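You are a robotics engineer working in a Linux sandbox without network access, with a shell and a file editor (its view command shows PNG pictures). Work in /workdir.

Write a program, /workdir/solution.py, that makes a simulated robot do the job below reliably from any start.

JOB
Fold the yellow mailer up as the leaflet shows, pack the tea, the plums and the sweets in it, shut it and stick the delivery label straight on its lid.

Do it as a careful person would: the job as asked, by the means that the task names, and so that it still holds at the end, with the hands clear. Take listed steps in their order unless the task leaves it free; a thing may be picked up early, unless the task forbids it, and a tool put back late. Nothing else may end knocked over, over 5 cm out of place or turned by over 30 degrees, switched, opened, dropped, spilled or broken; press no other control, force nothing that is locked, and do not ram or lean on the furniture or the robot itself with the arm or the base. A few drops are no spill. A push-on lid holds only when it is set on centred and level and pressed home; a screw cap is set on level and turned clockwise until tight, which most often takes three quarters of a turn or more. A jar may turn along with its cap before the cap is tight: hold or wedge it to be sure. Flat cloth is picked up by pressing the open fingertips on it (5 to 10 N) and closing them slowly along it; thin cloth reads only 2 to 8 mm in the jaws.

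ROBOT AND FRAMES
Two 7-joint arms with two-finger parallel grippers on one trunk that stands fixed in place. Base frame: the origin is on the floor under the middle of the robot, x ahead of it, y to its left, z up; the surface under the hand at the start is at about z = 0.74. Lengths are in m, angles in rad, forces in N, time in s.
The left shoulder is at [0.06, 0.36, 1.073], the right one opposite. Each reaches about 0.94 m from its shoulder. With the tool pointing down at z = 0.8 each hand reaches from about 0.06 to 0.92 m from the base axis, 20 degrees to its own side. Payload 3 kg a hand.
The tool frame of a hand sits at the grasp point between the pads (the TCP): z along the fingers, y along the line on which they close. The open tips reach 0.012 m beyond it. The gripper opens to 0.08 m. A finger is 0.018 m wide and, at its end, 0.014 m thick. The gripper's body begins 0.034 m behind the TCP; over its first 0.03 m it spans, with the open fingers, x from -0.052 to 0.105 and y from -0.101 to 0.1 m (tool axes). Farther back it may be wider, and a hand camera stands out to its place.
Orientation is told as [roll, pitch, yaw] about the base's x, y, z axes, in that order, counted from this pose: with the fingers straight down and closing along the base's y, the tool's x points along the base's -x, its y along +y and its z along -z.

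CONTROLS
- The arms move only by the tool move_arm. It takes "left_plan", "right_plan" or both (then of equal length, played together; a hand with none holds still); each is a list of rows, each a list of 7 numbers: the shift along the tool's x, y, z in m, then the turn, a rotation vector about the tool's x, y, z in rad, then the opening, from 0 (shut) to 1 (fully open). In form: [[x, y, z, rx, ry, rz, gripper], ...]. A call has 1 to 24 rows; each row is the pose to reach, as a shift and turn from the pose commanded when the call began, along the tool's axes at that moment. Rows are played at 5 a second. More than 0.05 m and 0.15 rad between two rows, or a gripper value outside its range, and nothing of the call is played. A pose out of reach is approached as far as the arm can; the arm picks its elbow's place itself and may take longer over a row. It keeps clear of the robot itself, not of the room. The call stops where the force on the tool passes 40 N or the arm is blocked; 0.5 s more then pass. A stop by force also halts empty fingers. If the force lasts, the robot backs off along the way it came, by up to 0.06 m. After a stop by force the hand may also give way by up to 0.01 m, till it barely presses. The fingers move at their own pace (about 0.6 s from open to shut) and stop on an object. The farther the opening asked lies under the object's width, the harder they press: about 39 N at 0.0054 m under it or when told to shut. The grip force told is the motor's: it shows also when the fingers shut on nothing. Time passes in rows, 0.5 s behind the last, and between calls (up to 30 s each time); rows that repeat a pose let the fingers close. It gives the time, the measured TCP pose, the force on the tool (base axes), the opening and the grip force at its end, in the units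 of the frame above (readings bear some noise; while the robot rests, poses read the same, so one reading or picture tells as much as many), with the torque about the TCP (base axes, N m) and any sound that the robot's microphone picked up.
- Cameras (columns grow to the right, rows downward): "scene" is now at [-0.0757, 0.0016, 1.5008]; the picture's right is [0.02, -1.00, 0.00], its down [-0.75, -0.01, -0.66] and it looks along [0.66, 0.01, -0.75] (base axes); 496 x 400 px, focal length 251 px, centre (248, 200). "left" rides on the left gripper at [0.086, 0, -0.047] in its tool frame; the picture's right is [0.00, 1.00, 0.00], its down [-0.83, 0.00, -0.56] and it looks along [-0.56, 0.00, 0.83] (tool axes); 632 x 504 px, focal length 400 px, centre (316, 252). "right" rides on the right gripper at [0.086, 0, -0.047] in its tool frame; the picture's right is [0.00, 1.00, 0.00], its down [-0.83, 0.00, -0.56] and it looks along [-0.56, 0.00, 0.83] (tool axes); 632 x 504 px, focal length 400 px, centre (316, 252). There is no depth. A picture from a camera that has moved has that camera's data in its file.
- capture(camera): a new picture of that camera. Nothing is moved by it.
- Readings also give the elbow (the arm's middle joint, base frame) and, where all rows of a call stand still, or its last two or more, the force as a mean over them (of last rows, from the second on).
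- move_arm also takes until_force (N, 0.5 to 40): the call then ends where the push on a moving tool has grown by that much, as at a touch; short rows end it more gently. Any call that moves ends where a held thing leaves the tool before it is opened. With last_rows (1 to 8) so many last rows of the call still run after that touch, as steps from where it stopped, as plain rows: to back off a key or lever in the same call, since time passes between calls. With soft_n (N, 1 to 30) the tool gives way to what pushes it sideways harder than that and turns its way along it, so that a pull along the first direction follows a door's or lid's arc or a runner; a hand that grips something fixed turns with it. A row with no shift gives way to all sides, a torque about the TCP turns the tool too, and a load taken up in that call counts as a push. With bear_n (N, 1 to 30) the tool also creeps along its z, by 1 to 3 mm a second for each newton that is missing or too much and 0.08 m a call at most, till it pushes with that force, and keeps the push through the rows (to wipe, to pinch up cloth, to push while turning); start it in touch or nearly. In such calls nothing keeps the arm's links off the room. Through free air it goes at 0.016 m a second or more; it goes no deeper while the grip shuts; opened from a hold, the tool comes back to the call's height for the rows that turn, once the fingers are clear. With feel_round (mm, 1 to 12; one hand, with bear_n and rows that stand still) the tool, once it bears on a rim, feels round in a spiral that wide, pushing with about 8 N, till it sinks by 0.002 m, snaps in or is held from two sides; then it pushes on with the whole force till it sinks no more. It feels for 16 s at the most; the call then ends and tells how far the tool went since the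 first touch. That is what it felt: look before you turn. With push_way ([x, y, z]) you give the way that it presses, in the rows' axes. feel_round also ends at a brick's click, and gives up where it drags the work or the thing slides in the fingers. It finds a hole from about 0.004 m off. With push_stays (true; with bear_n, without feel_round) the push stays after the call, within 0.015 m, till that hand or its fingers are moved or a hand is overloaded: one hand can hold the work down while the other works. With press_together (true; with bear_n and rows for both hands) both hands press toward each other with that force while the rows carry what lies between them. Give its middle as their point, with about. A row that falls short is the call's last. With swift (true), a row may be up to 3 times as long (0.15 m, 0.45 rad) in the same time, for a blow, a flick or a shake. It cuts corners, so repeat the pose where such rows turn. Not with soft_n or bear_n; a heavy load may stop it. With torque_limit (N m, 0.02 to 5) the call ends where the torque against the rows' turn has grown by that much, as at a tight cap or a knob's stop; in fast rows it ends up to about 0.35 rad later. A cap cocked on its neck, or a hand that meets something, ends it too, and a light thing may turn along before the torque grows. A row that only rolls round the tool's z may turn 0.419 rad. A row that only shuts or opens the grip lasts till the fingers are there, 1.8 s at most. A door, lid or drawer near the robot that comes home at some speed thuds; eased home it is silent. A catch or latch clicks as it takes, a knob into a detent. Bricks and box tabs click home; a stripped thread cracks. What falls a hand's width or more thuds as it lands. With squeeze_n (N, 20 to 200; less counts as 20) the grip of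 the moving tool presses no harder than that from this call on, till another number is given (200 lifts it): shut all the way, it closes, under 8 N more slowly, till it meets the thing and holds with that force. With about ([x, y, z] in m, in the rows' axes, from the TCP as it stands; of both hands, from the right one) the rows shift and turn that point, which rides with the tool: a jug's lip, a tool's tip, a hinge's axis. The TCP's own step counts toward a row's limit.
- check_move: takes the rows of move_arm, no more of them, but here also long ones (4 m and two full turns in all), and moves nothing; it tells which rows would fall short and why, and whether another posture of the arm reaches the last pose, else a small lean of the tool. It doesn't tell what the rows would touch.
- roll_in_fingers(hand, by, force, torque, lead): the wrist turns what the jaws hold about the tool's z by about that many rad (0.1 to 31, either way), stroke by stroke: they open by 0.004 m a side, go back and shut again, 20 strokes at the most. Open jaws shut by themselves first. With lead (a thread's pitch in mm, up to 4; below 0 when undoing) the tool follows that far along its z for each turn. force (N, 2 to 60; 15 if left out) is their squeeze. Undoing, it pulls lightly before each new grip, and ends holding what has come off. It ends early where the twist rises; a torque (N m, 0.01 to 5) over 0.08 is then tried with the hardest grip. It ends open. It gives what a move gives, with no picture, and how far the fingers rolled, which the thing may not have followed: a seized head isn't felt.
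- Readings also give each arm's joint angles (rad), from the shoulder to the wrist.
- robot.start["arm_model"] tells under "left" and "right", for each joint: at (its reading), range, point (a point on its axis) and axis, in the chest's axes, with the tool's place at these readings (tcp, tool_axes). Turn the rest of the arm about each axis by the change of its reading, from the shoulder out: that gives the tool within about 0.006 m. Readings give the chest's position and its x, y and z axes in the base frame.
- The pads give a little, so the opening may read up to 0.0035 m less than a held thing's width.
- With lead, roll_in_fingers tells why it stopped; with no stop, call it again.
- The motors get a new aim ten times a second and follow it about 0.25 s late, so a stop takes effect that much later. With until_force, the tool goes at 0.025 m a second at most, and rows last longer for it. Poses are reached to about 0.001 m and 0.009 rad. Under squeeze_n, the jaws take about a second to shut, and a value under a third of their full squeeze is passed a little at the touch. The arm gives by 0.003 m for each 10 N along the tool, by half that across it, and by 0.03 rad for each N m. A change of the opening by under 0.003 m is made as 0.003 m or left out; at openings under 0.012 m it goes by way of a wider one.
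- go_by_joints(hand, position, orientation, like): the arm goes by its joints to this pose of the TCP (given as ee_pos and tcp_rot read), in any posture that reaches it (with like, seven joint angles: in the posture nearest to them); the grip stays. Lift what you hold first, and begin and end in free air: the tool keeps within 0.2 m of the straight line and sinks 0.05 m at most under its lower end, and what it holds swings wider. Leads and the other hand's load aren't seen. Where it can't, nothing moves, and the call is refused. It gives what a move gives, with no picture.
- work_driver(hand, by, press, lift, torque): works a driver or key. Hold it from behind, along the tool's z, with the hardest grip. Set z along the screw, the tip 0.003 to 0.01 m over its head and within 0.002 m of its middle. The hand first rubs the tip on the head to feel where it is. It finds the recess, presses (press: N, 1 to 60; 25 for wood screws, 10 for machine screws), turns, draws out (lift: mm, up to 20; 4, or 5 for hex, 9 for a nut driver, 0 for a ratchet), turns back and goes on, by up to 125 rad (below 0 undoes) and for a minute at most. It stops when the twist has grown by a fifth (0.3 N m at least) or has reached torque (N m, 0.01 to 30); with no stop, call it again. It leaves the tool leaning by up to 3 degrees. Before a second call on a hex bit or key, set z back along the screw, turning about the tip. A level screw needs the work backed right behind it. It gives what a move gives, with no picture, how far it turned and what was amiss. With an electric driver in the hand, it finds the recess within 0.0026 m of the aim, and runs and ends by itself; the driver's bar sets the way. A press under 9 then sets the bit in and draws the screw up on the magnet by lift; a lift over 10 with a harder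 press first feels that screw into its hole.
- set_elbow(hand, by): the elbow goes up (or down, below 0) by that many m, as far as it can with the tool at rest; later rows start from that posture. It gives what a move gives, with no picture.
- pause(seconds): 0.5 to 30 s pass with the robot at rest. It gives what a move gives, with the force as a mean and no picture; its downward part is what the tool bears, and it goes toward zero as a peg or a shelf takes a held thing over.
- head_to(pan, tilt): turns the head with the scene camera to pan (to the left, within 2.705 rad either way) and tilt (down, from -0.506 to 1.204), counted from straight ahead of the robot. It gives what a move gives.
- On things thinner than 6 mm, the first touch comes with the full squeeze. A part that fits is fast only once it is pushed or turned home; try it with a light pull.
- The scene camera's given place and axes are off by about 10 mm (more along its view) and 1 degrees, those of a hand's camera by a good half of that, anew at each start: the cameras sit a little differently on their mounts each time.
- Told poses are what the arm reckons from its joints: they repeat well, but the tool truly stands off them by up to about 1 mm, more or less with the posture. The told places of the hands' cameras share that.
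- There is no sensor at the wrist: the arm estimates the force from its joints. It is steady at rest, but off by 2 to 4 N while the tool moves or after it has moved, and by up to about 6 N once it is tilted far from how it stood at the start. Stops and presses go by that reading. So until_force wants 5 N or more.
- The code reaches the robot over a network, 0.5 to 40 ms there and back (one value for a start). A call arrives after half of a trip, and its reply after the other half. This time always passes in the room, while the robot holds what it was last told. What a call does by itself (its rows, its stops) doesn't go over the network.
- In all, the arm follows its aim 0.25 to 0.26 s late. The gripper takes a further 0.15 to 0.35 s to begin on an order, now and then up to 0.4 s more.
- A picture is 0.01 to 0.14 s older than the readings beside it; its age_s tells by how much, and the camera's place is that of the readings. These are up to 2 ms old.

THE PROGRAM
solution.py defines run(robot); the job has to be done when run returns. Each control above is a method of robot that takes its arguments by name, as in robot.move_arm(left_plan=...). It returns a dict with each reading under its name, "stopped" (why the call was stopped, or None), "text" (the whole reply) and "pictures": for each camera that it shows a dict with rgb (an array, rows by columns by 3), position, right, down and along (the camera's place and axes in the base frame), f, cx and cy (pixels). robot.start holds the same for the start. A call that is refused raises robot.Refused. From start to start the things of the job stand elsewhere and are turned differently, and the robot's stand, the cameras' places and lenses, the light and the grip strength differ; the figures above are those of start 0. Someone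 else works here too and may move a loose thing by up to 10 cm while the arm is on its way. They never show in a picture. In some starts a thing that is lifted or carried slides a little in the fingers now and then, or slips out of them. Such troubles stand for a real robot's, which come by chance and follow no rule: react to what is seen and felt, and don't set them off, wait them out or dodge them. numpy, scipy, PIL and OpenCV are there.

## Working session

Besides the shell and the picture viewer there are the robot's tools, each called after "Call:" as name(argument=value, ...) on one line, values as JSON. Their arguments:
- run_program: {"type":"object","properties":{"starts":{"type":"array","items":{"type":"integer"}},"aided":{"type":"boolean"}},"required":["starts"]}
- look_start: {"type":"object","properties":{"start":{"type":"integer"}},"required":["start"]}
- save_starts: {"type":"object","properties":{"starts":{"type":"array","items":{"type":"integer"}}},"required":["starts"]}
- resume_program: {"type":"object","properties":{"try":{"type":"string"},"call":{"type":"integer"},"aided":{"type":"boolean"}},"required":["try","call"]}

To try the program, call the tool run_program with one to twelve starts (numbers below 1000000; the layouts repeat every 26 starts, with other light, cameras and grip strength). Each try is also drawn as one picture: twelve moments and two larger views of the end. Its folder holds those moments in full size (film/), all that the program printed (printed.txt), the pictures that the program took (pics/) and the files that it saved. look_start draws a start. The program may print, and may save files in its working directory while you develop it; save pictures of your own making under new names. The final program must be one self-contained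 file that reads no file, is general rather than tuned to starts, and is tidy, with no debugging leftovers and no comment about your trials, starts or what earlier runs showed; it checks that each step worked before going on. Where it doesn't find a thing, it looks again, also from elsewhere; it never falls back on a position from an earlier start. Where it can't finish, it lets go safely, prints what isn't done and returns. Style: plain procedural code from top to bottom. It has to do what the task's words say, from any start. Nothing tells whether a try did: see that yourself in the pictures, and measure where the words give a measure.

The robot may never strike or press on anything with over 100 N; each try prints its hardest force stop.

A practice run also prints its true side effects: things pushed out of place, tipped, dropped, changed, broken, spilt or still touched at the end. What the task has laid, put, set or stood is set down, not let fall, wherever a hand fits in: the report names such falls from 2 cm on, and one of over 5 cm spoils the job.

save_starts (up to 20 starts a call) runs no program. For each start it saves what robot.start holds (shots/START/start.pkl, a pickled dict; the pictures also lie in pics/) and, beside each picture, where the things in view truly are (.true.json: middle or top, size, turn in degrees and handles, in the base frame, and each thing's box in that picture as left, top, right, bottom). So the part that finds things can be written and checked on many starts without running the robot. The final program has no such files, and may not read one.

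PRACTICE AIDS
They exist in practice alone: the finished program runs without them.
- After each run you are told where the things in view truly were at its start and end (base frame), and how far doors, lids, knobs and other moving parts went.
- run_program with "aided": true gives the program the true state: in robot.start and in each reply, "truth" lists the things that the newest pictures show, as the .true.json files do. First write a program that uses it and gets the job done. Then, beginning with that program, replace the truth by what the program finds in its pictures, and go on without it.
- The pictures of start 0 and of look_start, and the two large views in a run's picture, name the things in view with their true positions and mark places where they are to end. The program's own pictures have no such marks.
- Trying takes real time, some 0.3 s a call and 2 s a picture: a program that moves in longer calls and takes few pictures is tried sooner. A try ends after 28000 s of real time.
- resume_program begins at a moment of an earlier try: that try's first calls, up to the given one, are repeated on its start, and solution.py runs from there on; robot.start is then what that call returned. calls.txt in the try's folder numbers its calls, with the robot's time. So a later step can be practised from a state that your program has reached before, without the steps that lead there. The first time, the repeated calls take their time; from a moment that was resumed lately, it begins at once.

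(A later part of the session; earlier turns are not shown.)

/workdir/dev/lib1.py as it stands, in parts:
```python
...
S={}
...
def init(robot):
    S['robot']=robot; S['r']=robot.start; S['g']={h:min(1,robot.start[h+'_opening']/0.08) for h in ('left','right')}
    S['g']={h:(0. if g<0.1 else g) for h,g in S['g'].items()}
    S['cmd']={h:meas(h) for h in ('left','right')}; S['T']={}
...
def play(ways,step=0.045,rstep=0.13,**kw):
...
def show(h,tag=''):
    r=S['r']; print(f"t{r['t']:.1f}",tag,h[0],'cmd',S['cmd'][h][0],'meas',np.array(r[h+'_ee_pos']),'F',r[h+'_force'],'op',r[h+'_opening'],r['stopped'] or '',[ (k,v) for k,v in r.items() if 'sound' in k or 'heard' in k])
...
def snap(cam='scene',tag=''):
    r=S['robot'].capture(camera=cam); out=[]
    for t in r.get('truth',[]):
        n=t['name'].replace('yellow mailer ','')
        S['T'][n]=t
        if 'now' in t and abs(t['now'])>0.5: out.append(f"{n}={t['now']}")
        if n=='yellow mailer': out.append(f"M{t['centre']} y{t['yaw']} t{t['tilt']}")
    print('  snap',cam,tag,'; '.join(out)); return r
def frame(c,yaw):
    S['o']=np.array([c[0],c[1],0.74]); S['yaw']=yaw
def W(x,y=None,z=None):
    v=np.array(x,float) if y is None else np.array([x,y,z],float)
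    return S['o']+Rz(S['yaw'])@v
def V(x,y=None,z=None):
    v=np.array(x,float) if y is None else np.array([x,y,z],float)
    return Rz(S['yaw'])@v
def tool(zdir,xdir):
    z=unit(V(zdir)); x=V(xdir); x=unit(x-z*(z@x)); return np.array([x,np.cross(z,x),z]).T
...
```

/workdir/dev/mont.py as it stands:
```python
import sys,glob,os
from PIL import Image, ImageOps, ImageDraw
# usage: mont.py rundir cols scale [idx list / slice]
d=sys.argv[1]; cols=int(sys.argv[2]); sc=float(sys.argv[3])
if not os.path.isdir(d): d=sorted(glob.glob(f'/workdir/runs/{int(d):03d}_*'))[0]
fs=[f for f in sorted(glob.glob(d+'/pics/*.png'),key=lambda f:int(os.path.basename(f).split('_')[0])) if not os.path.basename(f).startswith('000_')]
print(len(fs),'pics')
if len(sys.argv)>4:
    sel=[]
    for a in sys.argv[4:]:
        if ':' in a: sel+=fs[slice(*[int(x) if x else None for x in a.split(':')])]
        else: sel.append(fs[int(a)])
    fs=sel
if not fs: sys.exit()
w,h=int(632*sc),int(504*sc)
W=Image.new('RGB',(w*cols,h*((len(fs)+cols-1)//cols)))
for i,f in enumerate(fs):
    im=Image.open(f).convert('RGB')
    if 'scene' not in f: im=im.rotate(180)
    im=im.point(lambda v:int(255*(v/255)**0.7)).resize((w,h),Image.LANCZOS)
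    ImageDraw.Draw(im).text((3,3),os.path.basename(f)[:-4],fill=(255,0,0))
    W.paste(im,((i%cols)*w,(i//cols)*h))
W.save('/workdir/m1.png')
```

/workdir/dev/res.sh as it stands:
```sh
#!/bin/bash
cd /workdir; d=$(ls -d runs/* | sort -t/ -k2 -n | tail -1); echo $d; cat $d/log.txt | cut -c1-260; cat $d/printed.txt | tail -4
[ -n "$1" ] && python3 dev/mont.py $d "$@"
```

View /workdir/runs/024_start7/film.png

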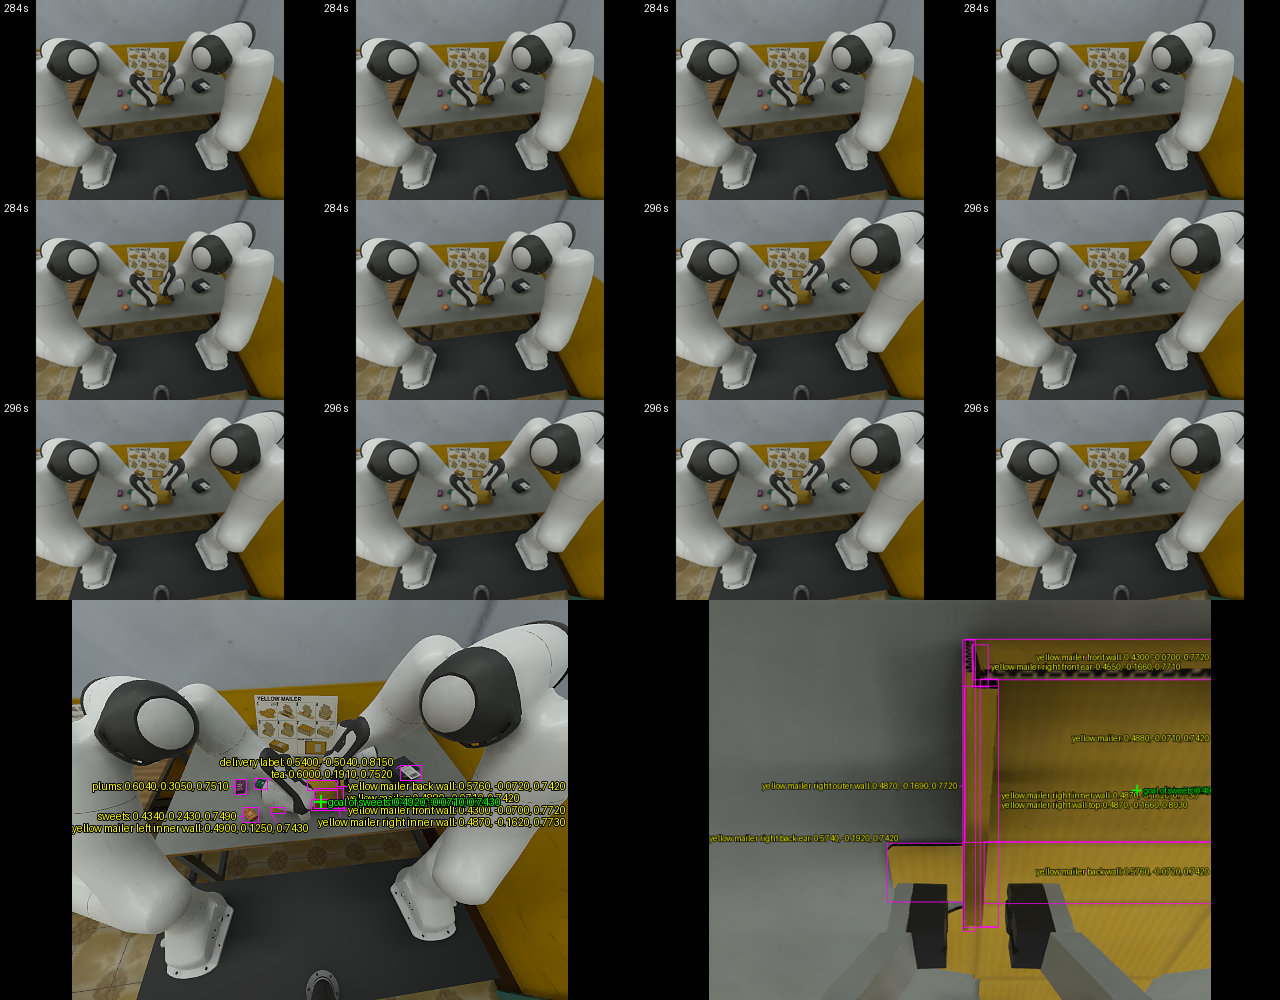

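```bash
cd /workdir; for r in 011 012 013 014 015 016 017 018 020 024; do echo "=== $r"; sed -n '/^def print/,$p' runs/${r}_start7/solution.py | tail -n +3 | cut -c1-200; done
```

```text
=== 011
def steps(name,inward,zs,pre=0.0002,rad=0.06):
    p0=S['cmd']['right'][0]
    for i,z in enumerate(zs):
        move('right',p0+V(inward)*(rad-np.sqrt(rad**2-z**2)+pre*i)+[0,0,z],step=0.003); show('right'); snap('right',round(z,4))
        if i>2 and S['T'][name]['now']<0.3*z/rad/D: return False
    return True
def P(t,X,r=0.04):
    t=t*D
    return W(X,-0.058-r*np.cos(t)-0.0015*np.sin(t)-0.009,0.012+0.0015+r*np.sin(t)-0.0015*np.cos(t))
def spring(X):
    RR=tool([0,0,-1],[0,-1,0])
    for th in (60,90,120,150):
        a0=max(S['T']['front wall']['now'],20)
        if a0<45:
            RT=tool([0,0.5,-1],[0,-1,0])
            play({'right':[(W(X,-0.14,0.05),RT,0),(W(X,-0.14,0.018),RT,0),(W(X,-0.115,0.018),RT),(W(X,-0.105,0.035),RT),(P(55,X),RR)]},step=0.02); a0=55
        else: play({'right':[(W(X,-0.14,0.035),RR,0),(P(a0,X)+V(0,-0.03,0),RR)]},step=0.02)
        play({'right':[(P(t,X),RR) for t in np.linspace(a0,th,6)]},step=0.02); show('right'); snap('right',th)
        play({'right':[(P(t,X),RR) for t in range(th-15,69,-15)]+[(W(X,-0.14,0.05),RR)]},step=0.02); snap('right',f'rel{th}')
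    S['r']=S['robot'].pause(seconds=5); snap('right','+5s')
def run(robot):
    init(robot)
    frame((0.483,-0.07),-92.2*D)
    RR=tool([0,0,-1],[0,-1,0])
    X=0.03
    RL=tool([0.0,-0.7,-1],[0,1,0])
    play({'left':[(W(0,0.15,0.25),rpy2R([0,0,-1.5]),1),(W(0,0.04,0.06),RL,1)],'right':[(W(0.2,-0.135,0.2),RR,0),(W(0.2,-0.135,0.1),RR,0)]})
    move('left',W(0,0.04,0.022),RL)
    move('left',W(0,0.04,0.009),RL,step=0.003); show('left')
    play({'right':[(W(X,-0.135,0.06),RR),(W(X,-0.135,0.016),RR)]})
    play({'right':[(W(X,-0.131,0.0126),RR),(W(X,-0.120,0.0126),RR)]},step=0.001); show('right'); show('left'); snap('right')
    zs=[0.002,0.004,0.006,0.008,0.011,0.015,0.02,0.025,0.03,0.04]
    ok=steps('front wall',[0,1,0],zs)
    if not ok:
        rel('right',[0,0,0.03]); 
        a=3*D; RR=tool([0,np.sin(a),-np.cos(a)],[1,0,0]); yv=V(0,-np.cos(a),-np.sin(a))
        off=yv*0.04+RR[:,2]*0.012
        move('right',W(X,-0.135,0.05)-off,RR,g=1)
        move('right',W(X,-0.125,0.005)-off)
        play({'right':[(W(X,-0.122,0.0014)-off,RR),(W(X,-0.107,0.0014)-off,RR)]},step=0.001); show('right'); show('left'); snap('right')
        ok=steps('front wall',[0,1,0],zs)
    if ok:
        rel('right',V(0,-0.05,0),step=0.01); snap('right','rel')
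        rel('right',V(0,0,0.05)); move('right',W(X,-0.16,0.09),tool([0,0,-1],[0,-1,0]),g=0)
        frame(S['T']['yellow mailer']['centre'],S['T']['yellow mailer']['yaw']*D)
        spring(X)
=== 012
def P(t,X,r=0.04):
    t=t*D
    return W(X,-0.058-r*np.cos(t)-0.0015*np.sin(t)-0.009,0.012+0.0015+r*np.sin(t)-0.0015*np.cos(t))
def run(robot):
    init(robot)
    frame((0.491,-0.07),-91.2*D)
    RR=tool([0,0,-1],[0,-1,0]); X=0.0
    rel('left',[0,0,0.1])
    RL=tool([0.4,0,-1],[-1,0,0])
    play({'left':[(W(-0.185,0,0.12),RL,1),(W(-0.185,0,0.024),RL,1)]})
    move('left',W(-0.185,0,0.008),step=0.003); show('left')
    def fold(th,dwell=0):
        a0=max(S['T']['front wall']['now'],20)
        play({'right':[(W(X+0.03,-0.14,0.035),RR,0),(P(a0,X+0.03)+V(0,-0.03,0),RR)]},step=0.03)
        play({'right':[(P(t,X+0.03),RR) for t in np.linspace(a0,th,8)]},step=0.02); show('right'); snap('right',th)
        if dwell: S['r']=robot.pause(seconds=dwell); show('right')
        play({'right':[(P(t,X+0.03),RR) for t in range(th-15,69,-15)]+[(W(X+0.03,-0.14,0.05),RR)]},step=0.02); snap('right',f'rel{th}')
    snap('right')
    fold(120,12)
    fold(150)
    fold(176)
    S['r']=robot.pause(seconds=10); snap('right','+10s')
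    # unfold to 20 deg
    play({'right':[(W(0.03,-0.12,0.09),RR),(W(0.03,-0.03,0.09),RR),(W(0.03,-0.03,0.05),RR),(W(0.03,-0.07,0.04),RR),(W(0.03,-0.09,0.025),RR)]},step=0.02); show('right'); snap('right','unfold')
    play({'right':[(W(0.03,-0.07,0.04),RR),(W(0.03,-0.02,0.05),RR),(W(0.03,-0.02,0.1),RR)]},step=0.02); snap('right','after unfold')
    snap('scene')
=== 013
def P(t,X,r=0.04):
    t=t*D
    return W(X,-0.058-r*np.cos(t)-0.0015*np.sin(t)-0.009,0.012+0.0015+r*np.sin(t)-0.0015*np.cos(t))
def run(robot):
    init(robot)
    RR=tool([0,0,-1],[0,-1,0]) if 0 else None
    rel('left',[0,0,0.1]); snap('right')
    M=S['T']['yellow mailer']; frame(M['centre'],M['yaw']*D)
    RR=tool([0,0,-1],[0,-1,0]); X=0.0
    RL=tool([0.4,0,-1],[-1,0,0])
    play({'left':[(W(-0.165,0,0.12),RL,1),(W(-0.165,0,0.021),RL,1)]})
    t0=S['r']['t']
    grip('left',1,bear_n=25,push_way=[float(x) for x in RL.T@[0,0,-1]],push_stays=True); show('left'); print(S['r']['text'][:300])
    play({'left':[(S['cmd']['left'][0],RL,1)]*8},bear_n=25,push_way=[float(x) for x in RL.T@[0,0,-1]],push_stays=True); show('left'); print(S['r']['text'][:300])
    def fold(th,dwell=0):
        a0=max(S['T']['front wall']['now'],20)
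        play({'right':[(W(X+0.03,-0.14,0.035),RR,0),(P(a0,X+0.03)+V(0,-0.03,0),RR)]},step=0.03)
        play({'right':[(P(t,X+0.03),RR) for t in np.linspace(a0,th,8)]},step=0.02); show('right'); show('left'); snap('right',th)
        if dwell: S['r']=robot.pause(seconds=dwell); show('right')
        play({'right':[(P(t,X+0.03),RR) for t in range(th-15,69,-15)]+[(W(X+0.03,-0.14,0.05),RR)]},step=0.02); snap('right',f'rel{th}')
    snap('right')
    fold(120,12)
    fold(150)
    fold(174)
    S['r']=robot.pause(seconds=10); snap('right','+10s')
    snap('scene')
=== 014
def P(t,X,r=0.04):
    t=t*D
    return W(X,-0.058-r*np.cos(t)-0.0015*np.sin(t)-0.009,0.012+0.0015+r*np.sin(t)-0.0015*np.cos(t))
def run(robot):
    init(robot)
    snap('right')
    M=S['T']['yellow mailer']; frame(M['centre'],M['yaw']*D)
    RR=tool([0,0,-1],[0,-1,0]); X=0.0
    def fold(th,dwell=0):
        a0=max(S['T']['front wall']['now'],20)
        play({'right':[(P(a0,X+0.03)+V(0,-0.02,0),RR,0)]},step=0.03)
        play({'right':[(P(t,X+0.03),RR) for t in np.linspace(a0,th,8)]},step=0.02); show('right'); snap('right',th)
        if dwell: S['r']=robot.pause(seconds=dwell); show('right')
        play({'right':[(P(t,X+0.03),RR) for t in range(th-15,69,-15)]+[(W(X+0.03,-0.12,0.05),RR)]},step=0.02); snap('right',f'rel{th}')
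    fold(128,0); fold(128,0); fold(128,0)
    fold(128,30); fold(128,30); fold(128,30); show('left')
=== 015
def side_pose(x,z,tilt,w,Y=0.0,s=1):
    # outer finger's pad tip edge at (x,z); tool tilted outboard by tilt; opening w
    t=tilt*D; zd=np.array([-s*np.sin(t),0,-np.cos(t)]); n=np.array([-s*np.cos(t),0,np.sin(t)])
    p=np.array([s*x,Y,z])-0.012*zd+n*w/2
    return (W(p),tool(zd,[0,-1,0]),w/0.08)
def run(robot):
    init(robot)
    rel('left',[0,0,0.1]); snap('right')
    M=S['T']['yellow mailer']; frame(M['centre'],M['yaw']*D)
    th=S['T']['front wall']['now']*D
    u=np.array([0,-np.cos(th),np.sin(th)]); h0=np.array([0,-0.058,0.0015])
    zd=-(u*np.cos(15*D)+np.array([-1,0,0])*np.sin(15*D)); RL=tool(zd,[-1,0,0])
    pl=h0+u*0.047+[-0.06,0,0]
    RR=tool([0,0,-1],[0,-1,0])
    play({'right':[(W(0.03,-0.12,0.09),RR,0),(W(0.135,-0.11,0.09),RR,0)]})
    play({'left':[(W(pl-zd*0.06),RL,0.4),(W(pl-zd*0.015),RL,0.4)]}); move('left',W(pl),step=0.008); grip('left',0,squeeze_n=60); show('left'); snap('right','pinched')
    # ear sweep
    nrm=np.array([0,np.sin(th),np.cos(th)])
    def E(e,r=0.035):
        e=e*D; d=np.array([np.cos(e),0,0])+nrm*np.sin(e); o=np.array([np.sin(e),0,0])-nrm*np.cos(e)
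        off=0.0015+0.014*abs(np.sin(e))+0.009*abs(np.cos(e))
        return W(h0+[0.095,0,0]+u*0.045+d*r+o*off)
    move('right',E(-10),step=0.02)
    play({'right':[(E(e),RR) for e in range(0,136,15)]},step=0.02); show('right'); snap('right','ear135')
    play({'right':[(E(e),RR) for e in (145,155,165)]},step=0.02); show('right'); snap('right','ear165')
    play({'right':[(E(e),RR) for e in range(150,59,-15)]+[(E(60)+[0,0,0.05],RR)]},step=0.02); snap('right','ear rel')
    # pad lift
    play({'right':[side_pose(0.24,0.08,3,0.08),side_pose(0.235,0.012,3,0.08)]})
    play({'right':[side_pose(0.235,0.002,3,0.08)]},step=0.003)
    play({'right':[side_pose(0.235,-0.003,3,0.08)]},step=0.0006,until_force=6); show('right','touch')
    z0=meas('right')[0][2]-side_pose(0.235,0,3,0.08)[0][2]; print('z0',z0)
    play({'right':[side_pose(0.235,z0+0.0008,3,0.08)]}); show('right','up')
    play({'right':[side_pose(0.228,z0+0.0008,3,0.08)]},step=0.002)
    play({'right':[side_pose(0.219,z0+0.0008,3,0.08)]},step=0.001); show('right','preload'); show('left'); snap('right','preload')
    def A(a,r=0.0565): return side_pose(0.1625+r*np.cos(a*D),max(z0+0.0008,r*np.sin(a*D)*0.9),3,0.08)
    play({'right':[A(a) for a in (2,4,6,8,10,13,16,20)]}); show('right'); snap('right','a20')
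    play({'right':[A(a) for a in (25,30,35,40,45,50)]}); show('right'); snap('right','a50')
    play({'right':[side_pose(0.16,0.038,3,0.08)]},step=0.008); show('right'); snap('right','x160')
    play({'right':[side_pose(0.13,0.038,3,0.08)]},step=0.008); show('right'); snap('right','x130')
    play({'right':[side_pose(0.101,0.038,3,0.08)]},step=0.008); show('right'); show('left'); snap('right','x101'); snap('left')
    play({'right':[side_pose(0.13,0.045,3,0.08),side_pose(0.165,0.06,3,0.08),side_pose(0.17,0.14,3,0.08)]},step=0.012); snap('right','rel'); snap('scene')
=== 016
def d2(a): return np.array([np.cos(a*D),np.sin(a*D)])
def side_pose(x,z,tilt,w,Y=0.0,s=1,a=0.0,g=None):
    # point of the outer pad 'a' behind its tip lies at (x,z); tool tilted outboard by tilt; opening w
    t=tilt*D; zd=np.array([-s*np.sin(t),0,-np.cos(t)]); n=np.array([-s*np.cos(t),0,np.sin(t)])
    p=np.array([s*x,Y,z])+(a-0.012)*zd+n*w/2
    return (W(p),tool(zd,[0,-1,0]),w/0.08 if g is None else g)
def run(robot):
    init(robot)
    snap('right')
    M=S['T']['yellow mailer']; frame(M['centre'],M['yaw']*D)
    play({'right':[side_pose(0.24,0.08,3,0.08),side_pose(0.235,0.012,3,0.08)]})
    z0=0.0007
    play({'right':[side_pose(0.235,0.004,3,0.08)]},step=0.003)
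    play({'right':[side_pose(0.229,z0+0.0008,3,0.08)]},step=0.001)
    play({'right':[side_pose(0.220,z0+0.0008,3,0.08)]},step=0.001); show('right','preload'); snap('right','preload')
    def A(a):
        r=np.interp(a,[0,50,90],[0.0545,0.0545,0.040]); return side_pose(0.1655+r*np.cos(a*D)+0.002*np.sin(a*D),max(z0+0.0008,r*np.sin(a*D)),3,0.08)
    play({'right':[A(a) for a in (2,4,6,8,10,13,16,20,25,30,35,40,45,50)]}); show('right'); snap('right','a50')
    play({'right':[A(a) for a in (55,60,65,70,75,80,85,90)]}); show('right'); snap('right','a90')
    play({'right':[side_pose(0.1665,0.038,0,w) for w in (0.06,0.04,0.02,0.01)]+[side_pose(0.166,0.038,0,0.003,g=0)]*3},squeeze_n=30); show('right'); snap('right','pinch')
    def C(f1,psi):
        p=np.array([0.098,0.0015])+0.061*d2(f1)+0.007*d2((f1+psi)/2)+0.032*d2(psi)+0.0015*d2(psi-90)
        return side_pose(p[0],p[1],90-psi,0.003,g=0)
    play({'right':[C(f,90+f/4) for f in range(0,41,5)]}); show('right'); snap('right','f40')
    play({'right':[C(f,90+f/4) for f in range(45,86,5)]}); show('right'); show('left'); snap('right','f85')
    play({'right':[C(f,90+(f-45)/2) for f in range(75,44,-10)]}); grip('right',0.3); rel('right',[0,0,0.05]); snap('right','rel')
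    play({'right':[side_pose(0.21,0.12,20,0.03),side_pose(0.19,0.05,45,0.03,a=0.008)]}); snap('right','ph2')
    play({'right':[side_pose(0.145,0.05,45,0.03,a=0.008)]},step=0.008); show('right'); snap('right','x145')
    play({'right':[side_pose(0.12,0.06,45,0.03,a=0.008),side_pose(0.1,0.0625,45,0.03,a=0.008)]},step=0.008); show('right'); snap('right','x100')
    play({'right':[side_pose(0.1,0.0625,20,0.03,a=0.014)]},step=0.005,rstep=0.07); show('right'); snap('right','t20')
    play({'right':[side_pose(0.1,0.0625,0,0.03,a=0.022)]},step=0.005,rstep=0.07); show('right'); snap('right','t0')
    play({'right':[side_pose(0.1,0.0625,0,0.024,a=0.035)]},step=0.004); show('right'); snap('right','a35')
    play({'right':[side_pose(0.1,0.0625,0,w,a=0.035) for w in (0.02,0.016,0.012)]+[side_pose(0.1,0.0625,0,0.01,a=0.035,g=0)]*5},squeeze_n=20); show('right'); print(S['r']['text'][-400:]); snap('right'
=== 017
def d2(a): return np.array([np.cos(a*D),np.sin(a*D)])
def side_pose(x,z,tilt,w,Y=0.0,s=1,a=0.0,g=None):
    # point of the outer pad 'a' behind its tip lies at (x,z); tool tilted outboard by tilt; opening w
    t=tilt*D; zd=np.array([-s*np.sin(t),0,-np.cos(t)]); n=np.array([-s*np.cos(t),0,np.sin(t)])
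    p=np.array([s*x,Y,z])+(a-0.012)*zd+n*w/2
    return (W(p),tool(zd,[0,-1,0]),w/0.08 if g is None else g)
def run(robot):
    init(robot)
    frame((0.488,-0.0685),-90*D)
    def A(a):
        r=0.056; return side_pose(0.1655+r*np.cos(a*D)+0.002*np.sin(a*D),r*np.sin(a*D),3,0.08)
    S['cmd']['right']=(np.array([0.488,-0.2337,0.7958]),S['cmd']['right'][1])
    play({'right':[A(a) for a in (55,60,65,70,75)]}); show('right'); snap('right','a75')
    def C(f1,psi,w=0.003,g=0,s=0.032):
        p=np.array([0.098,0.0015])+0.061*d2(f1)+0.007*d2((f1+psi)/2)+s*d2(psi)+w/2*d2(psi-90)
        return side_pose(p[0],p[1],90-psi,w,g=g)
    play({'right':[side_pose(0.205,0.062,3,0.08),side_pose(0.23,0.05,10,0.08),side_pose(0.228,0.025,20,0.08),C(0,70,0.08,1,0.034)]},step=0.01); snap('right','rel')
    play({'right':[C(0,70,0.003,0,0.034)]*6},squeeze_n=30); show('right'); snap('right','pinch')
    play({'right':[C(f,70+f/2,s=0.034) for f in range(0,41,5)]}); show('right'); snap('right','f40')
    play({'right':[C(f,70+f/2,s=0.034) for f in range(45,86,5)]}); show('right'); show('left'); snap('right','f85')
    play({'right':[C(f,70+f/2,s=0.034) for f in range(75,44,-10)]}); grip('right',0.3); rel('right',[0,0,0.05]); snap('right','rel')
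    play({'right':[side_pose(0.21,0.12,20,0.03),side_pose(0.19,0.05,45,0.03,a=0.008)]})
    play({'right':[side_pose(0.145,0.05,45,0.03,a=0.008)]},step=0.008); show('right'); snap('right','x145')
    play({'right':[side_pose(0.12,0.06,45,0.03,a=0.008),side_pose(0.1,0.0625,45,0.03,a=0.008)]},step=0.008); show('right'); snap('right','x100')
    play({'right':[side_pose(0.1,0.0625,20,0.03,a=0.014)]},step=0.005,rstep=0.07); show('right'); snap('right','t20')
    play({'right':[side_pose(0.1,0.0625,0,0.03,a=0.022)]},step=0.005,rstep=0.07); show('right'); snap('right','t0')
    play({'right':[side_pose(0.1,0.0625,0,0.024,a=0.035)]},step=0.004); show('right'); snap('right','a35')
    play({'right':[side_pose(0.1,0.0625,0,w,a=0.035) for w in (0.02,0.016,0.012)]+[side_pose(0.1,0.0625,0,0.01,a=0.035,g=0)]*5},squeeze_n=20); show('right'); print([l for l in S['r']['text'].split('\n
=== 018
def d2(a): return np.array([np.cos(a*D),np.sin(a*D)])
def side_pose(x,z,tilt,w,Y=0.0,s=1,a=0.0,g=None):
    # point of the outer pad 'a' behind its tip lies at (x,z); tool tilted outboard by tilt; opening w
    t=tilt*D; zd=np.array([-s*np.sin(t),0,-np.cos(t)]); n=np.array([-s*np.cos(t),0,np.sin(t)])
    p=np.array([s*x,Y,z])+(a-0.012)*zd+n*w/2
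    return (W(p),tool(zd,[0,-1,0]),w/0.08 if g is None else g)
def inner_pose(x,z,tilt,w):
    t=tilt*D; n=np.array([-np.cos(t),np.sin(t)]); p=np.array([x,z])-n*(w+0.007)
    return side_pose(p[0],p[1],tilt,w)
def run(robot):
    init(robot)
    frame((0.488,-0.0695),-90*D)
    play({'right':[inner_pose(0.19,0.13,25,0.06),inner_pose(0.18,0.086,25,0.06)]},step=0.03)
    play({'right':[inner_pose(0.15,0.088,25,0.06),inner_pose(0.11,0.098,25,0.06)]},step=0.008); show('right'); snap('right','x110')
    play({'right':[inner_pose(0.08,0.096,15,0.06),inner_pose(0.06,0.086,5,0.06)]},step=0.008); show('right'); snap('right','x60')
    play({'right':[inner_pose(0.053,0.07,0,0.06),inner_pose(0.051,0.055,0,0.05)]},step=0.005); show('right'); snap('right','z55')
    play({'right':[side_pose(0.1,0.04,0,0.036)]},step=0.004); show('right'); snap('right','z40')
    play({'right':[side_pose(0.1,0.028,0,0.026)]},step=0.004); show('right'); snap('right','z28')
    play({'right':[side_pose(0.1,0.028,0,w) for w in (0.02,0.016,0.012)]+[side_pose(0.1,0.028,0,0.01,g=0)]*6},squeeze_n=20); show('right'); print([l for l in S['r']['text'].split('\n') if 'click' in l
=== 020
def d2(a): return np.array([np.cos(a*D),np.sin(a*D)])
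def side_pose(x,z,tilt,w,Y=0.0,s=1,a=0.0,g=None):
    # point of the outer pad 'a' behind its tip lies at (x,z); tool tilted outboard by tilt; opening w
    t=tilt*D; zd=np.array([-s*np.sin(t),0,-np.cos(t)]); n=np.array([-s*np.cos(t),0,np.sin(t)])
    p=np.array([s*x,Y,z])+(a-0.012)*zd+n*w/2
    return (W(p),tool(zd,[0,-1,0]),w/0.08 if g is None else g)
def inner_pose(x,z,tilt,w):
    t=tilt*D; n=np.array([-np.cos(t),np.sin(t)]); p=np.array([x,z])-n*(w+0.007)
    return side_pose(p[0],p[1],tilt,w)
def snd(): print('   ',[l for l in S['r']['text'].split('\n') if 'click' in l or 'sound' in l or 'hear' in l],S['r']['right_grip_force'])
def st(tag): show('right',tag); snd(); snap('right',tag)
def run(robot):
    init(robot)
    frame((0.488,-0.071),-90*D)
    S['g']={'left':0,'right':0.4}
    rel('left',[0,0,-0.003])
    play({'right':[side_pose(0.13,0.11,10,0.06),side_pose(0.165,0.085,40,0.06,a=0.008),side_pose(0.155,0.045,40,0.06,a=0.008)]},step=0.03)
    play({'right':[side_pose(0.098+0.063*np.cos(f*D)+0.0015,0.0015+0.063*np.sin(f*D),40,0.06,a=0.012) for f in (45,55,65,75,83,89)]},step=0.008); st('up')
    play({'right':[side_pose(0.1,0.064,40,0.045,a=0.012)]*3+[side_pose(0.1,0.064,20,0.04,a=0.012)]},step=0.005,rstep=0.07); st('t20')
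    play({'right':[side_pose(0.1,0.064,0,0.04,a=0.014)]},step=0.005,rstep=0.07); st('t0')
    play({'right':[side_pose(0.1,0.039,0,0.034)]},step=0.004); st('z39')
    play({'right':[side_pose(0.1,0.030,0,0.025)]},step=0.004); st('z30')
    play({'right':[side_pose(0.1,0.026,0,0.018),side_pose(0.1,0.024,0,0.012)]},step=0.002); st('z24')
    play({'right':[side_pose(0.1,0.024,0,0.01,g=0)]*6},squeeze_n=30); st('sq')
    play({'right':[side_pose(0.1,0.014,0,0.01,g=0)]},step=0.001); st('press')
    play({'right':[side_pose(0.103,0.02,0,0.02)]*4+[side_pose(0.103,0.09,0,0.02)]},step=0.02); st('rel')
=== 024
def d2(a): return np.array([np.cos(a*D),np.sin(a*D)])
def side_pose(x,z,tilt,w,Y=0.0,s=1,a=0.0,g=None):
    # point of the outer pad 'a' behind its tip lies at (x,z); tool tilted outboard by tilt; opening w
    t=tilt*D; zd=np.array([-s*np.sin(t),0,-np.cos(t)]); n=np.array([-s*np.cos(t),0,np.sin(t)])
    p=np.array([s*x,Y,z])+(a-0.012)*zd+n*w/2
    return (W(p),tool(zd,[0,-1,0]),w/0.08 if g is None else g)
def inner_pose(x,z,tilt,w):
    t=tilt*D; n=np.array([-np.cos(t),np.sin(t)]); p=np.array([x,z])-n*(w+0.007)
    return side_pose(p[0],p[1],tilt,w)
def snd(): print('   ',[l for l in S['r']['text'].split('\n') if 'click' in l or 'sound' in l or 'hear' in l],S['r']['right_grip_force'])
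def st(tag): show('right',tag); snd(); snap('right',tag)
def run(robot):
    init(robot)
    frame((0.488,-0.070),-90*D)
    S['g']={'left':0,'right':0.15}
    S['cmd']['right']=side_pose(0.099,0.024,0,0.012)[:2]
    w=0.018
    play({'right':[side_pose(0.087+w,0.024,0,w)]*4}); st('open')
    play({'right':[side_pose(0.087+w,0.017,0,w)]},step=0.001); st('palm')
    play({'right':[side_pose(0.096+w,0.017,0,w)]},step=0.001); st('out')
    play({'right':[side_pose(0.096+w,0.012,0,w)]},step=0.001); st('down')
    play({'right':[side_pose(0.096+w,0.007,0,w)]},step=0.001); st('down'); print(S['r']['text'][-200:])
    play({'right':[side_pose(0.086+w,0.02,0,w),side_pose(0.086+w,0.09,0,w)]},step=0.01); st('rel')
```

```bash
cd /workdir; cat runs/013_start7/log.txt | cut -c1-230 | tail -22; cat runs/014_start7/log.txt | cut -c1-200 | tail -12; tail -5 runs/014_start7/calls.txt | cut -c1-200
cat dev/lib1.py > solution.py; cat >> solution.py <<'E'
def P(t,X,r=0.04,s=1):
    t=t*D
    return W(X,-0.058-r*np.cos(t)-s*(0.0015*np.sin(t)+0.009),0.012+0.0015+r*np.sin(t)-0.0015*np.cos(t))
def run(robot):
    init(robot)
    snap('right')
    M=S['T']['yellow mailer']; frame(M['centre'],M['yaw']*D)
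    RR=tool([0,0,-1],[0,-1,0]); X=0.03
    def fold(th,dwell=0):
        a0=max(S['T']['front wall']['now'],20)
        play({'right':[(W(X,-0.135,0.09),RR,0),(P(a0,X)+V(0,-0.025,0),RR,0)]},step=0.03)
        play({'right':[(P(t,X),RR) for t in np.linspace(a0,th,8)]},step=0.02); show('right'); snap('right',th)
        if dwell: S['r']=robot.pause(seconds=dwell); show('right')
        play({'right':[(P(t,X),RR) for t in range(th-15,69,-15)]+[(W(X,-0.12,0.05),RR),(W(X,-0.12,0.09),RR)]},step=0.02); snap('right',f'rel{th}')
    def back(th):
        play({'right':[(W(X,-0.12,0.1),RR,0),(W(X,-0.03,0.1),RR,0),(W(X,-0.03,0.055),RR,0)]},step=0.03)
        play({'right':[(P(t,X,s=-1),RR) for t in np.linspace(90,th,6)]},step=0.02); show('right'); snap('right',f'back{th}')
        play({'right':[(P(t,X,s=-1),RR) for t in np.linspace(th,100,5)]+[(W(X,-0.03,0.1),RR)]},step=0.02); snap('right','after back')
    back(55); back(40); fold(128); back(25); fold(128); fold(128,10)
E
```

```text
left_still pressing with: 25
left_moment: [0.07, -0.02, 0.1]
left_opening: 0.0792
left_grip_force: 0.1
left_joint angles: [-0.127, 0.627, 0.6, 2.41,
  snap right  M[0.49, -0.07, 0.742] y-91.0 t0; left wall top=-1.1; left inner wall=1.1; front wall=57.3
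t75.1  r cmd [ 0.4412 -0.0992  0.7889] meas [ 0.4401 -0.099   0.7893] F [-3.8, 0.4, 0.5] op 0.0  []
t75.1  l cmd [0.4896 0.0952 0.7571] meas [0.4903 0.0949 0.7572] F [-5.1, 1.0, 26.2] op 0.0792  []
  snap right 120 M[0.493, -0.07, 0.741] y-91.0 t0; left inner wall=0.6; front wall=113.9
t87.6  r cmd [ 0.4412 -0.0992  0.7889] meas [ 0.4407 -0.0987  0.7891] F [-3.7, 1.3, 0.4] op 0.0  []
  snap right rel120 M[0.493, -0.07, 0.742] y-90.0 t0; left inner wall=0.6; front wall=65.9
t93.0  r cmd [ 0.4564 -0.0994  0.7748] meas [ 0.4544 -0.0992  0.7786] F [-9.9, 0.7, 11.7] op 0.0  []
t93.0  l cmd [0.4896 0.0952 0.7571] meas [0.4909 0.0949 0.7569] F [-3.2, 0.6, 25.1] op 0.0796  []
  snap right 150 M[0.494, -0.07, 0.741] y-90.0 t0; front wall=139.1; left front ear=-3.5; right front ear=-3.5
  snap right rel150 M[0.494, -0.07, 0.742] y-90.0 t0; left front ear=-1.0; front wall=71.3; right front ear=-1.0
STOPPED stopped in row 9 (right hand): the force on the tool passed its limit at 48 N (the readings are from after the stop); the commanded pose is now the measured one
t98.9  r cmd [ 0.4624 -0.098   0.7788] meas [ 0.4624 -0.098   0.7788] F [0.0, 2.5, 4.6] op 0.0012 stopped in row 9 (right hand): the force on the tool passed its limit at 48 N (the readings are from after the stop); the commanded 
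t98.9  l cmd [0.4896 0.0952 0.7571] meas [0.4931 0.0953 0.7576] F [-0.4, -1.7, 1.1] op 0.08 stopped in row 9 (right hand): the force on the tool passed its limit at 48 N (the readings are from after the stop); the commanded pose i
  snap right 174 M[0.504, -0.067, 0.742] y-89.0 t0; front wall=136.5; left front ear=-3.8; right front ear=-3.5
  snap right rel174 M[0.504, -0.067, 0.742] y-89.0 t0; left front ear=-1.0; front wall=75.0; right front ear=-1.0
  snap right +10s M[0.504, -0.067, 0.742] y-89.0 t0; left front ear=-1.0; front wall=75.0; right front ear=-1.0
  snap scene  M[0.504, -0.067, 0.742] y-89.0 t0; left front ear=-1.0; front wall=75.0; right front ear=-1.0
  snap right 128 M[0.493, -0.07, 0.741] y-90.0 t0; front wall=127.8
t137.7  r cmd [ 0.4494 -0.1     0.7859] meas [ 0.4491 -0.1006  0.7854] F [-3.3, -1.2, 1.9] op 0.0  []
  snap right rel128 M[0.493, -0.07, 0.742] y-90.0 t0; front wall=75.2
t142.4  r cmd [ 0.4494 -0.1     0.7859] meas [ 0.4494 -0.1002  0.7861] F [-3.9, -0.7, 1.8] op 0.0  []
  snap right 128 M[0.493, -0.07, 0.741] y-90.0 t0; front wall=127.1
t173.0  r cmd [ 0.4494 -0.1     0.7859] meas [ 0.4497 -0.1003  0.7859] F [-3.8, -0.8, 1.6] op 0.0  []
  snap right rel128 M[0.494, -0.07, 0.742] y-90.0 t0; front wall=75.2
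t177.7  r cmd [ 0.4494 -0.1     0.7859] meas [ 0.4489 -0.1003  0.786 ] F [-3.7, 1.7, 1.0] op 0.0  []
  snap right 128 M[0.494, -0.07, 0.741] y-90.0 t0; front wall=126.1
t208.2  r cmd [ 0.4494 -0.1     0.7859] meas [ 0.4493 -0.1006  0.7857] F [-3.2, 1.7, 0.4] op 0.0  []
  snap right rel128 M[0.494, -0.07, 0.742] y-90.0 t0; front wall=75.2
t209.9  l cmd [0.4906 0.095  0.7572] meas [0.4916 0.0947 0.757 ] F [-1.9, 0.1, 24.8] op 0.0796  []
101 177.7 s move_arm
102 177.7 s capture
103 208.2 s pause
104 209.9 s move_arm
105 209.9 s capture
```

Call:
resume_program(try="014_start7", call=105, aided=true)

```text
start 7: the program ran to its end; ended at 258 s after 32 calls; force stops 1, the hardest at 64 N; side effects: order box left roll is still touched; order box left inner is still touched; picture: runs/026_start7/film.png
truly, at the start (base frame, m): yellow mailer middle [0.483, -0.07, 0.741], turned -92.0 degrees; tea middle [0.6, 0.191, 0.752], turned 150.0 degrees; yellow mailer inside top [0.487, -0.07, 0.743], turned -92.0 degrees; plums middle [0.604, 0.305, 0.751], turned 93.0 degrees; sweets middle [0.434, 0.243, 0.749], turned 127.0 degrees; delivery label middle [0.54, -0.504, 0.815], turned -68.0 degrees; yellow mailer right lid wing middle [0.654, -0.186, 0.741], turned to 0.0 degrees (shut 90.0, open 0.0); yellow mailer right back ear middle [0.565, -0.193, 0.741], turned to 0.0 degrees (shut 90.0, open 0.0); yellow mailer lid middle [0.657, -0.076, 0.741], turned to -0.0 degrees (shut 90.0, open 0.0); yellow mailer back wall middle [0.571, -0.073, 0.741], turned to -0.0 degrees (shut 90.0, open 0.0); yellow mailer right outer wall middle [0.478, -0.199, 0.741], turned to -0.0 degrees (shut 90.0, open 0.0); yellow mailer tuck flap middle [0.74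, -0.08, 0.741], turned to -0.0 degrees (shut 90.0, open 0.0); yellow mailer right inner wall middle [0.475, -0.266, 0.741], turned to 0.0 degrees (shut 90.0, open 0.0); yellow mailer left inner wall middle [0.491, 0.126, 0.741], turned to 0.0 degrees (shut 90.0, open 0.0); yellow mailer left lid wing middle [0.662, 0.033, 0.741], turned to 0.0 degrees (shut 90.0, open 0.0); yellow mailer left wall top middle [0.489, 0.093, 0.741], turned to 0.0 degrees (shut 90.0, open 0.0)
truly, at the end (base frame, m): yellow mailer middle [0.496, -0.07, 0.742], turned -90.0 degrees; tea middle [0.6, 0.191, 0.752], turned 150.0 degrees; plums middle [0.604, 0.305, 0.751], turned 93.0 degrees; sweets middle [0.434, 0.243, 0.749], turned 127.0 degrees; delivery label middle [0.54, -0.504, 0.815], turned -68.0 degrees; yellow mailer left wall top middle [0.496, 0.093, 0.741], turned to -0.5 degrees (shut 90.0, open 0.0); yellow mailer left inner wall middle [0.496, 0.126, 0.741], turned to 0.5 degrees (shut 90.0, open 0.0); yellow mailer left outer wall middle [0.496, 0.059, 0.742], turned to 0.0 degrees (shut 90.0, open 0.0); yellow mailer left front ear middle [0.43, 0.051, 0.769], turned to 0.0 degrees (shut 90.0, open 0.0); yellow mailer front wall middle [0.43, -0.07, 0.77], turned to 73.4 degrees (shut 90.0, open 0.0); yellow mailer left back ear middle [0.583, 0.051, 0.742], turned to 0.1 degrees (shut 90.0, open 0.0); yellow mailer right front ear middle [0.431, -0.19, 0.769], turned to 0.0 degrees (shut 90.0, open 0.0); yellow mailer right outer wall middle [0.496, -0.199, 0.742], turned to 0.0 degrees (shut 90.0, open 0.0); yellow mailer left lid wing middle [0.671, 0.04, 0.742], turned to 0.1 degrees (shut 90.0, open 0.0); yellow mailer back wall middle [0.584, -0.07, 0.742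], turned to -0.0 degrees (shut 90.0, open 0.0); yellow mailer right wall top middle [0.496, -0.233, 0.742], turned to -0.0 degrees (shut 90.0, open 0.0)
truly, parts that move: yellow mailer right lid wing turns from 90 (shut) to 0 (open) degrees: 0 at the start, 0 to 0 on the way, 0 at the end; yellow mailer right back ear turns from 90 (shut) to 0 (open) degrees: 0 at the start, 0 to 0.1 on the way, 0.1 at the end; yellow mailer lid turns from 90 (shut) to 0 (open) degrees: -0 at the start, -0 to -0 on the way, -0 at the end; yellow mailer back wall turns from 90 (shut) to 0 (open) degrees: -0 at the start, -0 to 3.8 on the way, -0 at the end; yellow mailer right outer wall turns from 90 (shut) to 0 (open) degrees: -0 at the start, -0 to 0.8 on the way, 0 at the end; yellow mailer tuck flap turns from 90 (shut) to 0 (open) degrees: -0 at the start, -0 to -0 on the way, -0 at the end; yellow mailer right inner wall turns from 90 (shut) to 0 (open) degrees: 0 at the start, 0 to 0 on the way, -0 at the end; yellow mailer left inner wall turns from 90 (shut) to 0 (open) degrees: 0 at the start, 0 to 1.1 on the way, 0.5 at the end
```

```bash
cd /workdir; dev/res.sh
```

```text
runs/026_start7
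  snap right  M[0.494, -0.07, 0.742] y-90.0 t0; front wall=75.2
t213.9  r cmd [ 0.4233 -0.1     0.7854] meas [ 0.4232 -0.0998  0.7854] F [3.4, -0.3, 0.1] op 0.0  []
  snap right back55 M[0.494, -0.07, 0.742] y-90.0 t0; front wall=52.8
  snap right after back M[0.494, -0.07, 0.742] y-90.0 t0; front wall=60.1
t220.3  r cmd [ 0.4153 -0.1     0.7781] meas [ 0.4156 -0.0996  0.7777] F [4.1, 0.4, 1.0] op 0.0  []
  snap right back40 M[0.494, -0.07, 0.742] y-90.0 t0; front wall=36.8
  snap right after back M[0.494, -0.07, 0.742] y-90.0 t0; front wall=59.1
t226.6  r cmd [ 0.4504 -0.1     0.7859] meas [ 0.45   -0.1     0.7862] F [-2.9, -0.1, 1.1] op 0.0  []
  snap right 128 M[0.494, -0.07, 0.741] y-90.0 t0; front wall=127.0
  snap right rel128 M[0.494, -0.07, 0.742] y-90.0 t0; front wall=74.3
t233.2  r cmd [ 0.4094 -0.1     0.769 ] meas [ 0.4106 -0.0995  0.7688] F [2.5, 1.0, 1.9] op 0.0  []
  snap right back25 M[0.494, -0.07, 0.742] y-90.0 t0; front wall=21.6
  snap right after back M[0.494, -0.07, 0.742] y-90.0 t0; front wall=45.6
t239.3  r cmd [ 0.4504 -0.1     0.7859] meas [ 0.4512 -0.0996  0.786 ] F [-4.5, 0.3, -0.3] op 0.0  []
  snap right 128 M[0.496, -0.07, 0.741] y-90.0 t0; front wall=126.0
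  snap right rel128 M[0.496, -0.07, 0.742] y-90.0 t0; front wall=63.3
t244.9  r cmd [ 0.4504 -0.1     0.7859] meas [ 0.451  -0.1001  0.7864] F [-3.7, 0.3, 1.0] op 0.0  []
  snap right 128 M[0.496, -0.07, 0.741] y-90.0 t0; front wall=125.1
t255.4  r cmd [ 0.4504 -0.1     0.7859] meas [ 0.4518 -0.0994  0.7863] F [-4.1, -0.2, 0.0] op 0.0  []
  snap right rel128 M[0.496, -0.07, 0.742] y-90.0 t0; front wall=73.4
```

```bash
cd /workdir
for r in 003 004 005 006; do echo $r; ls runs/${r}_*/pics | grep png | tr '\n' ' '; echo; done; cat dev/mont.py; cat dev/rect.py
```

```text
003
000_left.png 000_right.png 000_scene.png 002_right.png 004_right.png 006_right.png 008_right.png 010_right.png 013_right.png 015_right.png 
004
000_left.png 000_right.png 000_scene.png 002_right.png 004_right.png 007_right.png 009_right.png 011_right.png 013_right.png 017_right.png 019_right.png 022_right.png 027_right.png 030_right.png 033_right.png 035_right.png 039_right.png 
005
000_left.png 000_right.png 000_scene.png 016_right.png 017_scene.png 036_right.png 037_left.png 
006
000_left.png 000_right.png 000_scene.png 009_right.png 011_right.png 013_right.png 015_right.png 018_right.png 020_right.png 022_right.png 025_right.png 027_right.png 030_right.png 032_right.png 035_right.png 037_right.png 040_right.png 043_right.png 044_scene.png 
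import sys,glob,os
from PIL import Image, ImageOps, ImageDraw
# usage: mont.py rundir cols scale [idx list / slice]
d=sys.argv[1]; cols=int(sys.argv[2]); sc=float(sys.argv[3])
if not os.path.isdir(d): d=sorted(glob.glob(f'/workdir/runs/{int(d):03d}_*'))[0]
fs=[f for f in sorted(glob.glob(d+'/pics/*.png'),key=lambda f:int(os.path.basename(f).split('_')[0])) if not os.path.basename(f).startswith('000_')]
print(len(fs),'pics')
if len(sys.argv)>4:
    sel=[]
    for a in sys.argv[4:]:
        if ':' in a: sel+=fs[slice(*[int(x) if x else None for x in a.split(':')])]
        else: sel.append(fs[int(a)])
    fs=sel
if not fs: sys.exit()
w,h=int(632*sc),int(504*sc)
W=Image.new('RGB',(w*cols,h*((len(fs)+cols-1)//cols)))
for i,f in enumerate(fs):
    im=Image.open(f).convert('RGB')
    if 'scene' not in f: im=im.rotate(180)
    im=im.point(lambda v:int(255*(v/255)**0.7)).resize((w,h),Image.LANCZOS)
    ImageDraw.Draw(im).text((3,3),os.path.basename(f)[:-4],fill=(255,0,0))
    W.paste(im,((i%cols)*w,(i//cols)*h))
W.save('/workdir/m1.png')
import json,numpy as np,cv2
def load(f):
    c=json.load(open(f+'.json')); c={k:np.array(v) for k,v in c.items()}
    c['rgb']=cv2.imread(f+'.png')[:,:,::-1].copy(); return c
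def proj(c,P):
    d=np.asarray(P)-c['position']; z=d@c['along']
    return np.stack([c['cx']+c['f']*(d@c['right'])/z,c['cy']+c['f']*(d@c['down'])/z],-1)
def rect(c,o,yaw,xr,yr,res,z):
    X,Y=np.meshgrid(np.arange(xr[0],xr[1],res),np.arange(yr[1],yr[0],-res))
    ca,sa=np.cos(yaw),np.sin(yaw)
    P=np.stack([o[0]+ca*X-sa*Y,o[1]+sa*X+ca*Y,0*X+z],-1)
    uv=proj(c,P).astype(np.float32)
    return cv2.remap(c['rgb'],uv[...,0],uv[...,1],cv2.INTER_CUBIC)
```

```bash
cd /workdir; python3 dev/mont.py 3 3 0.8
```

```text
7 pics
```

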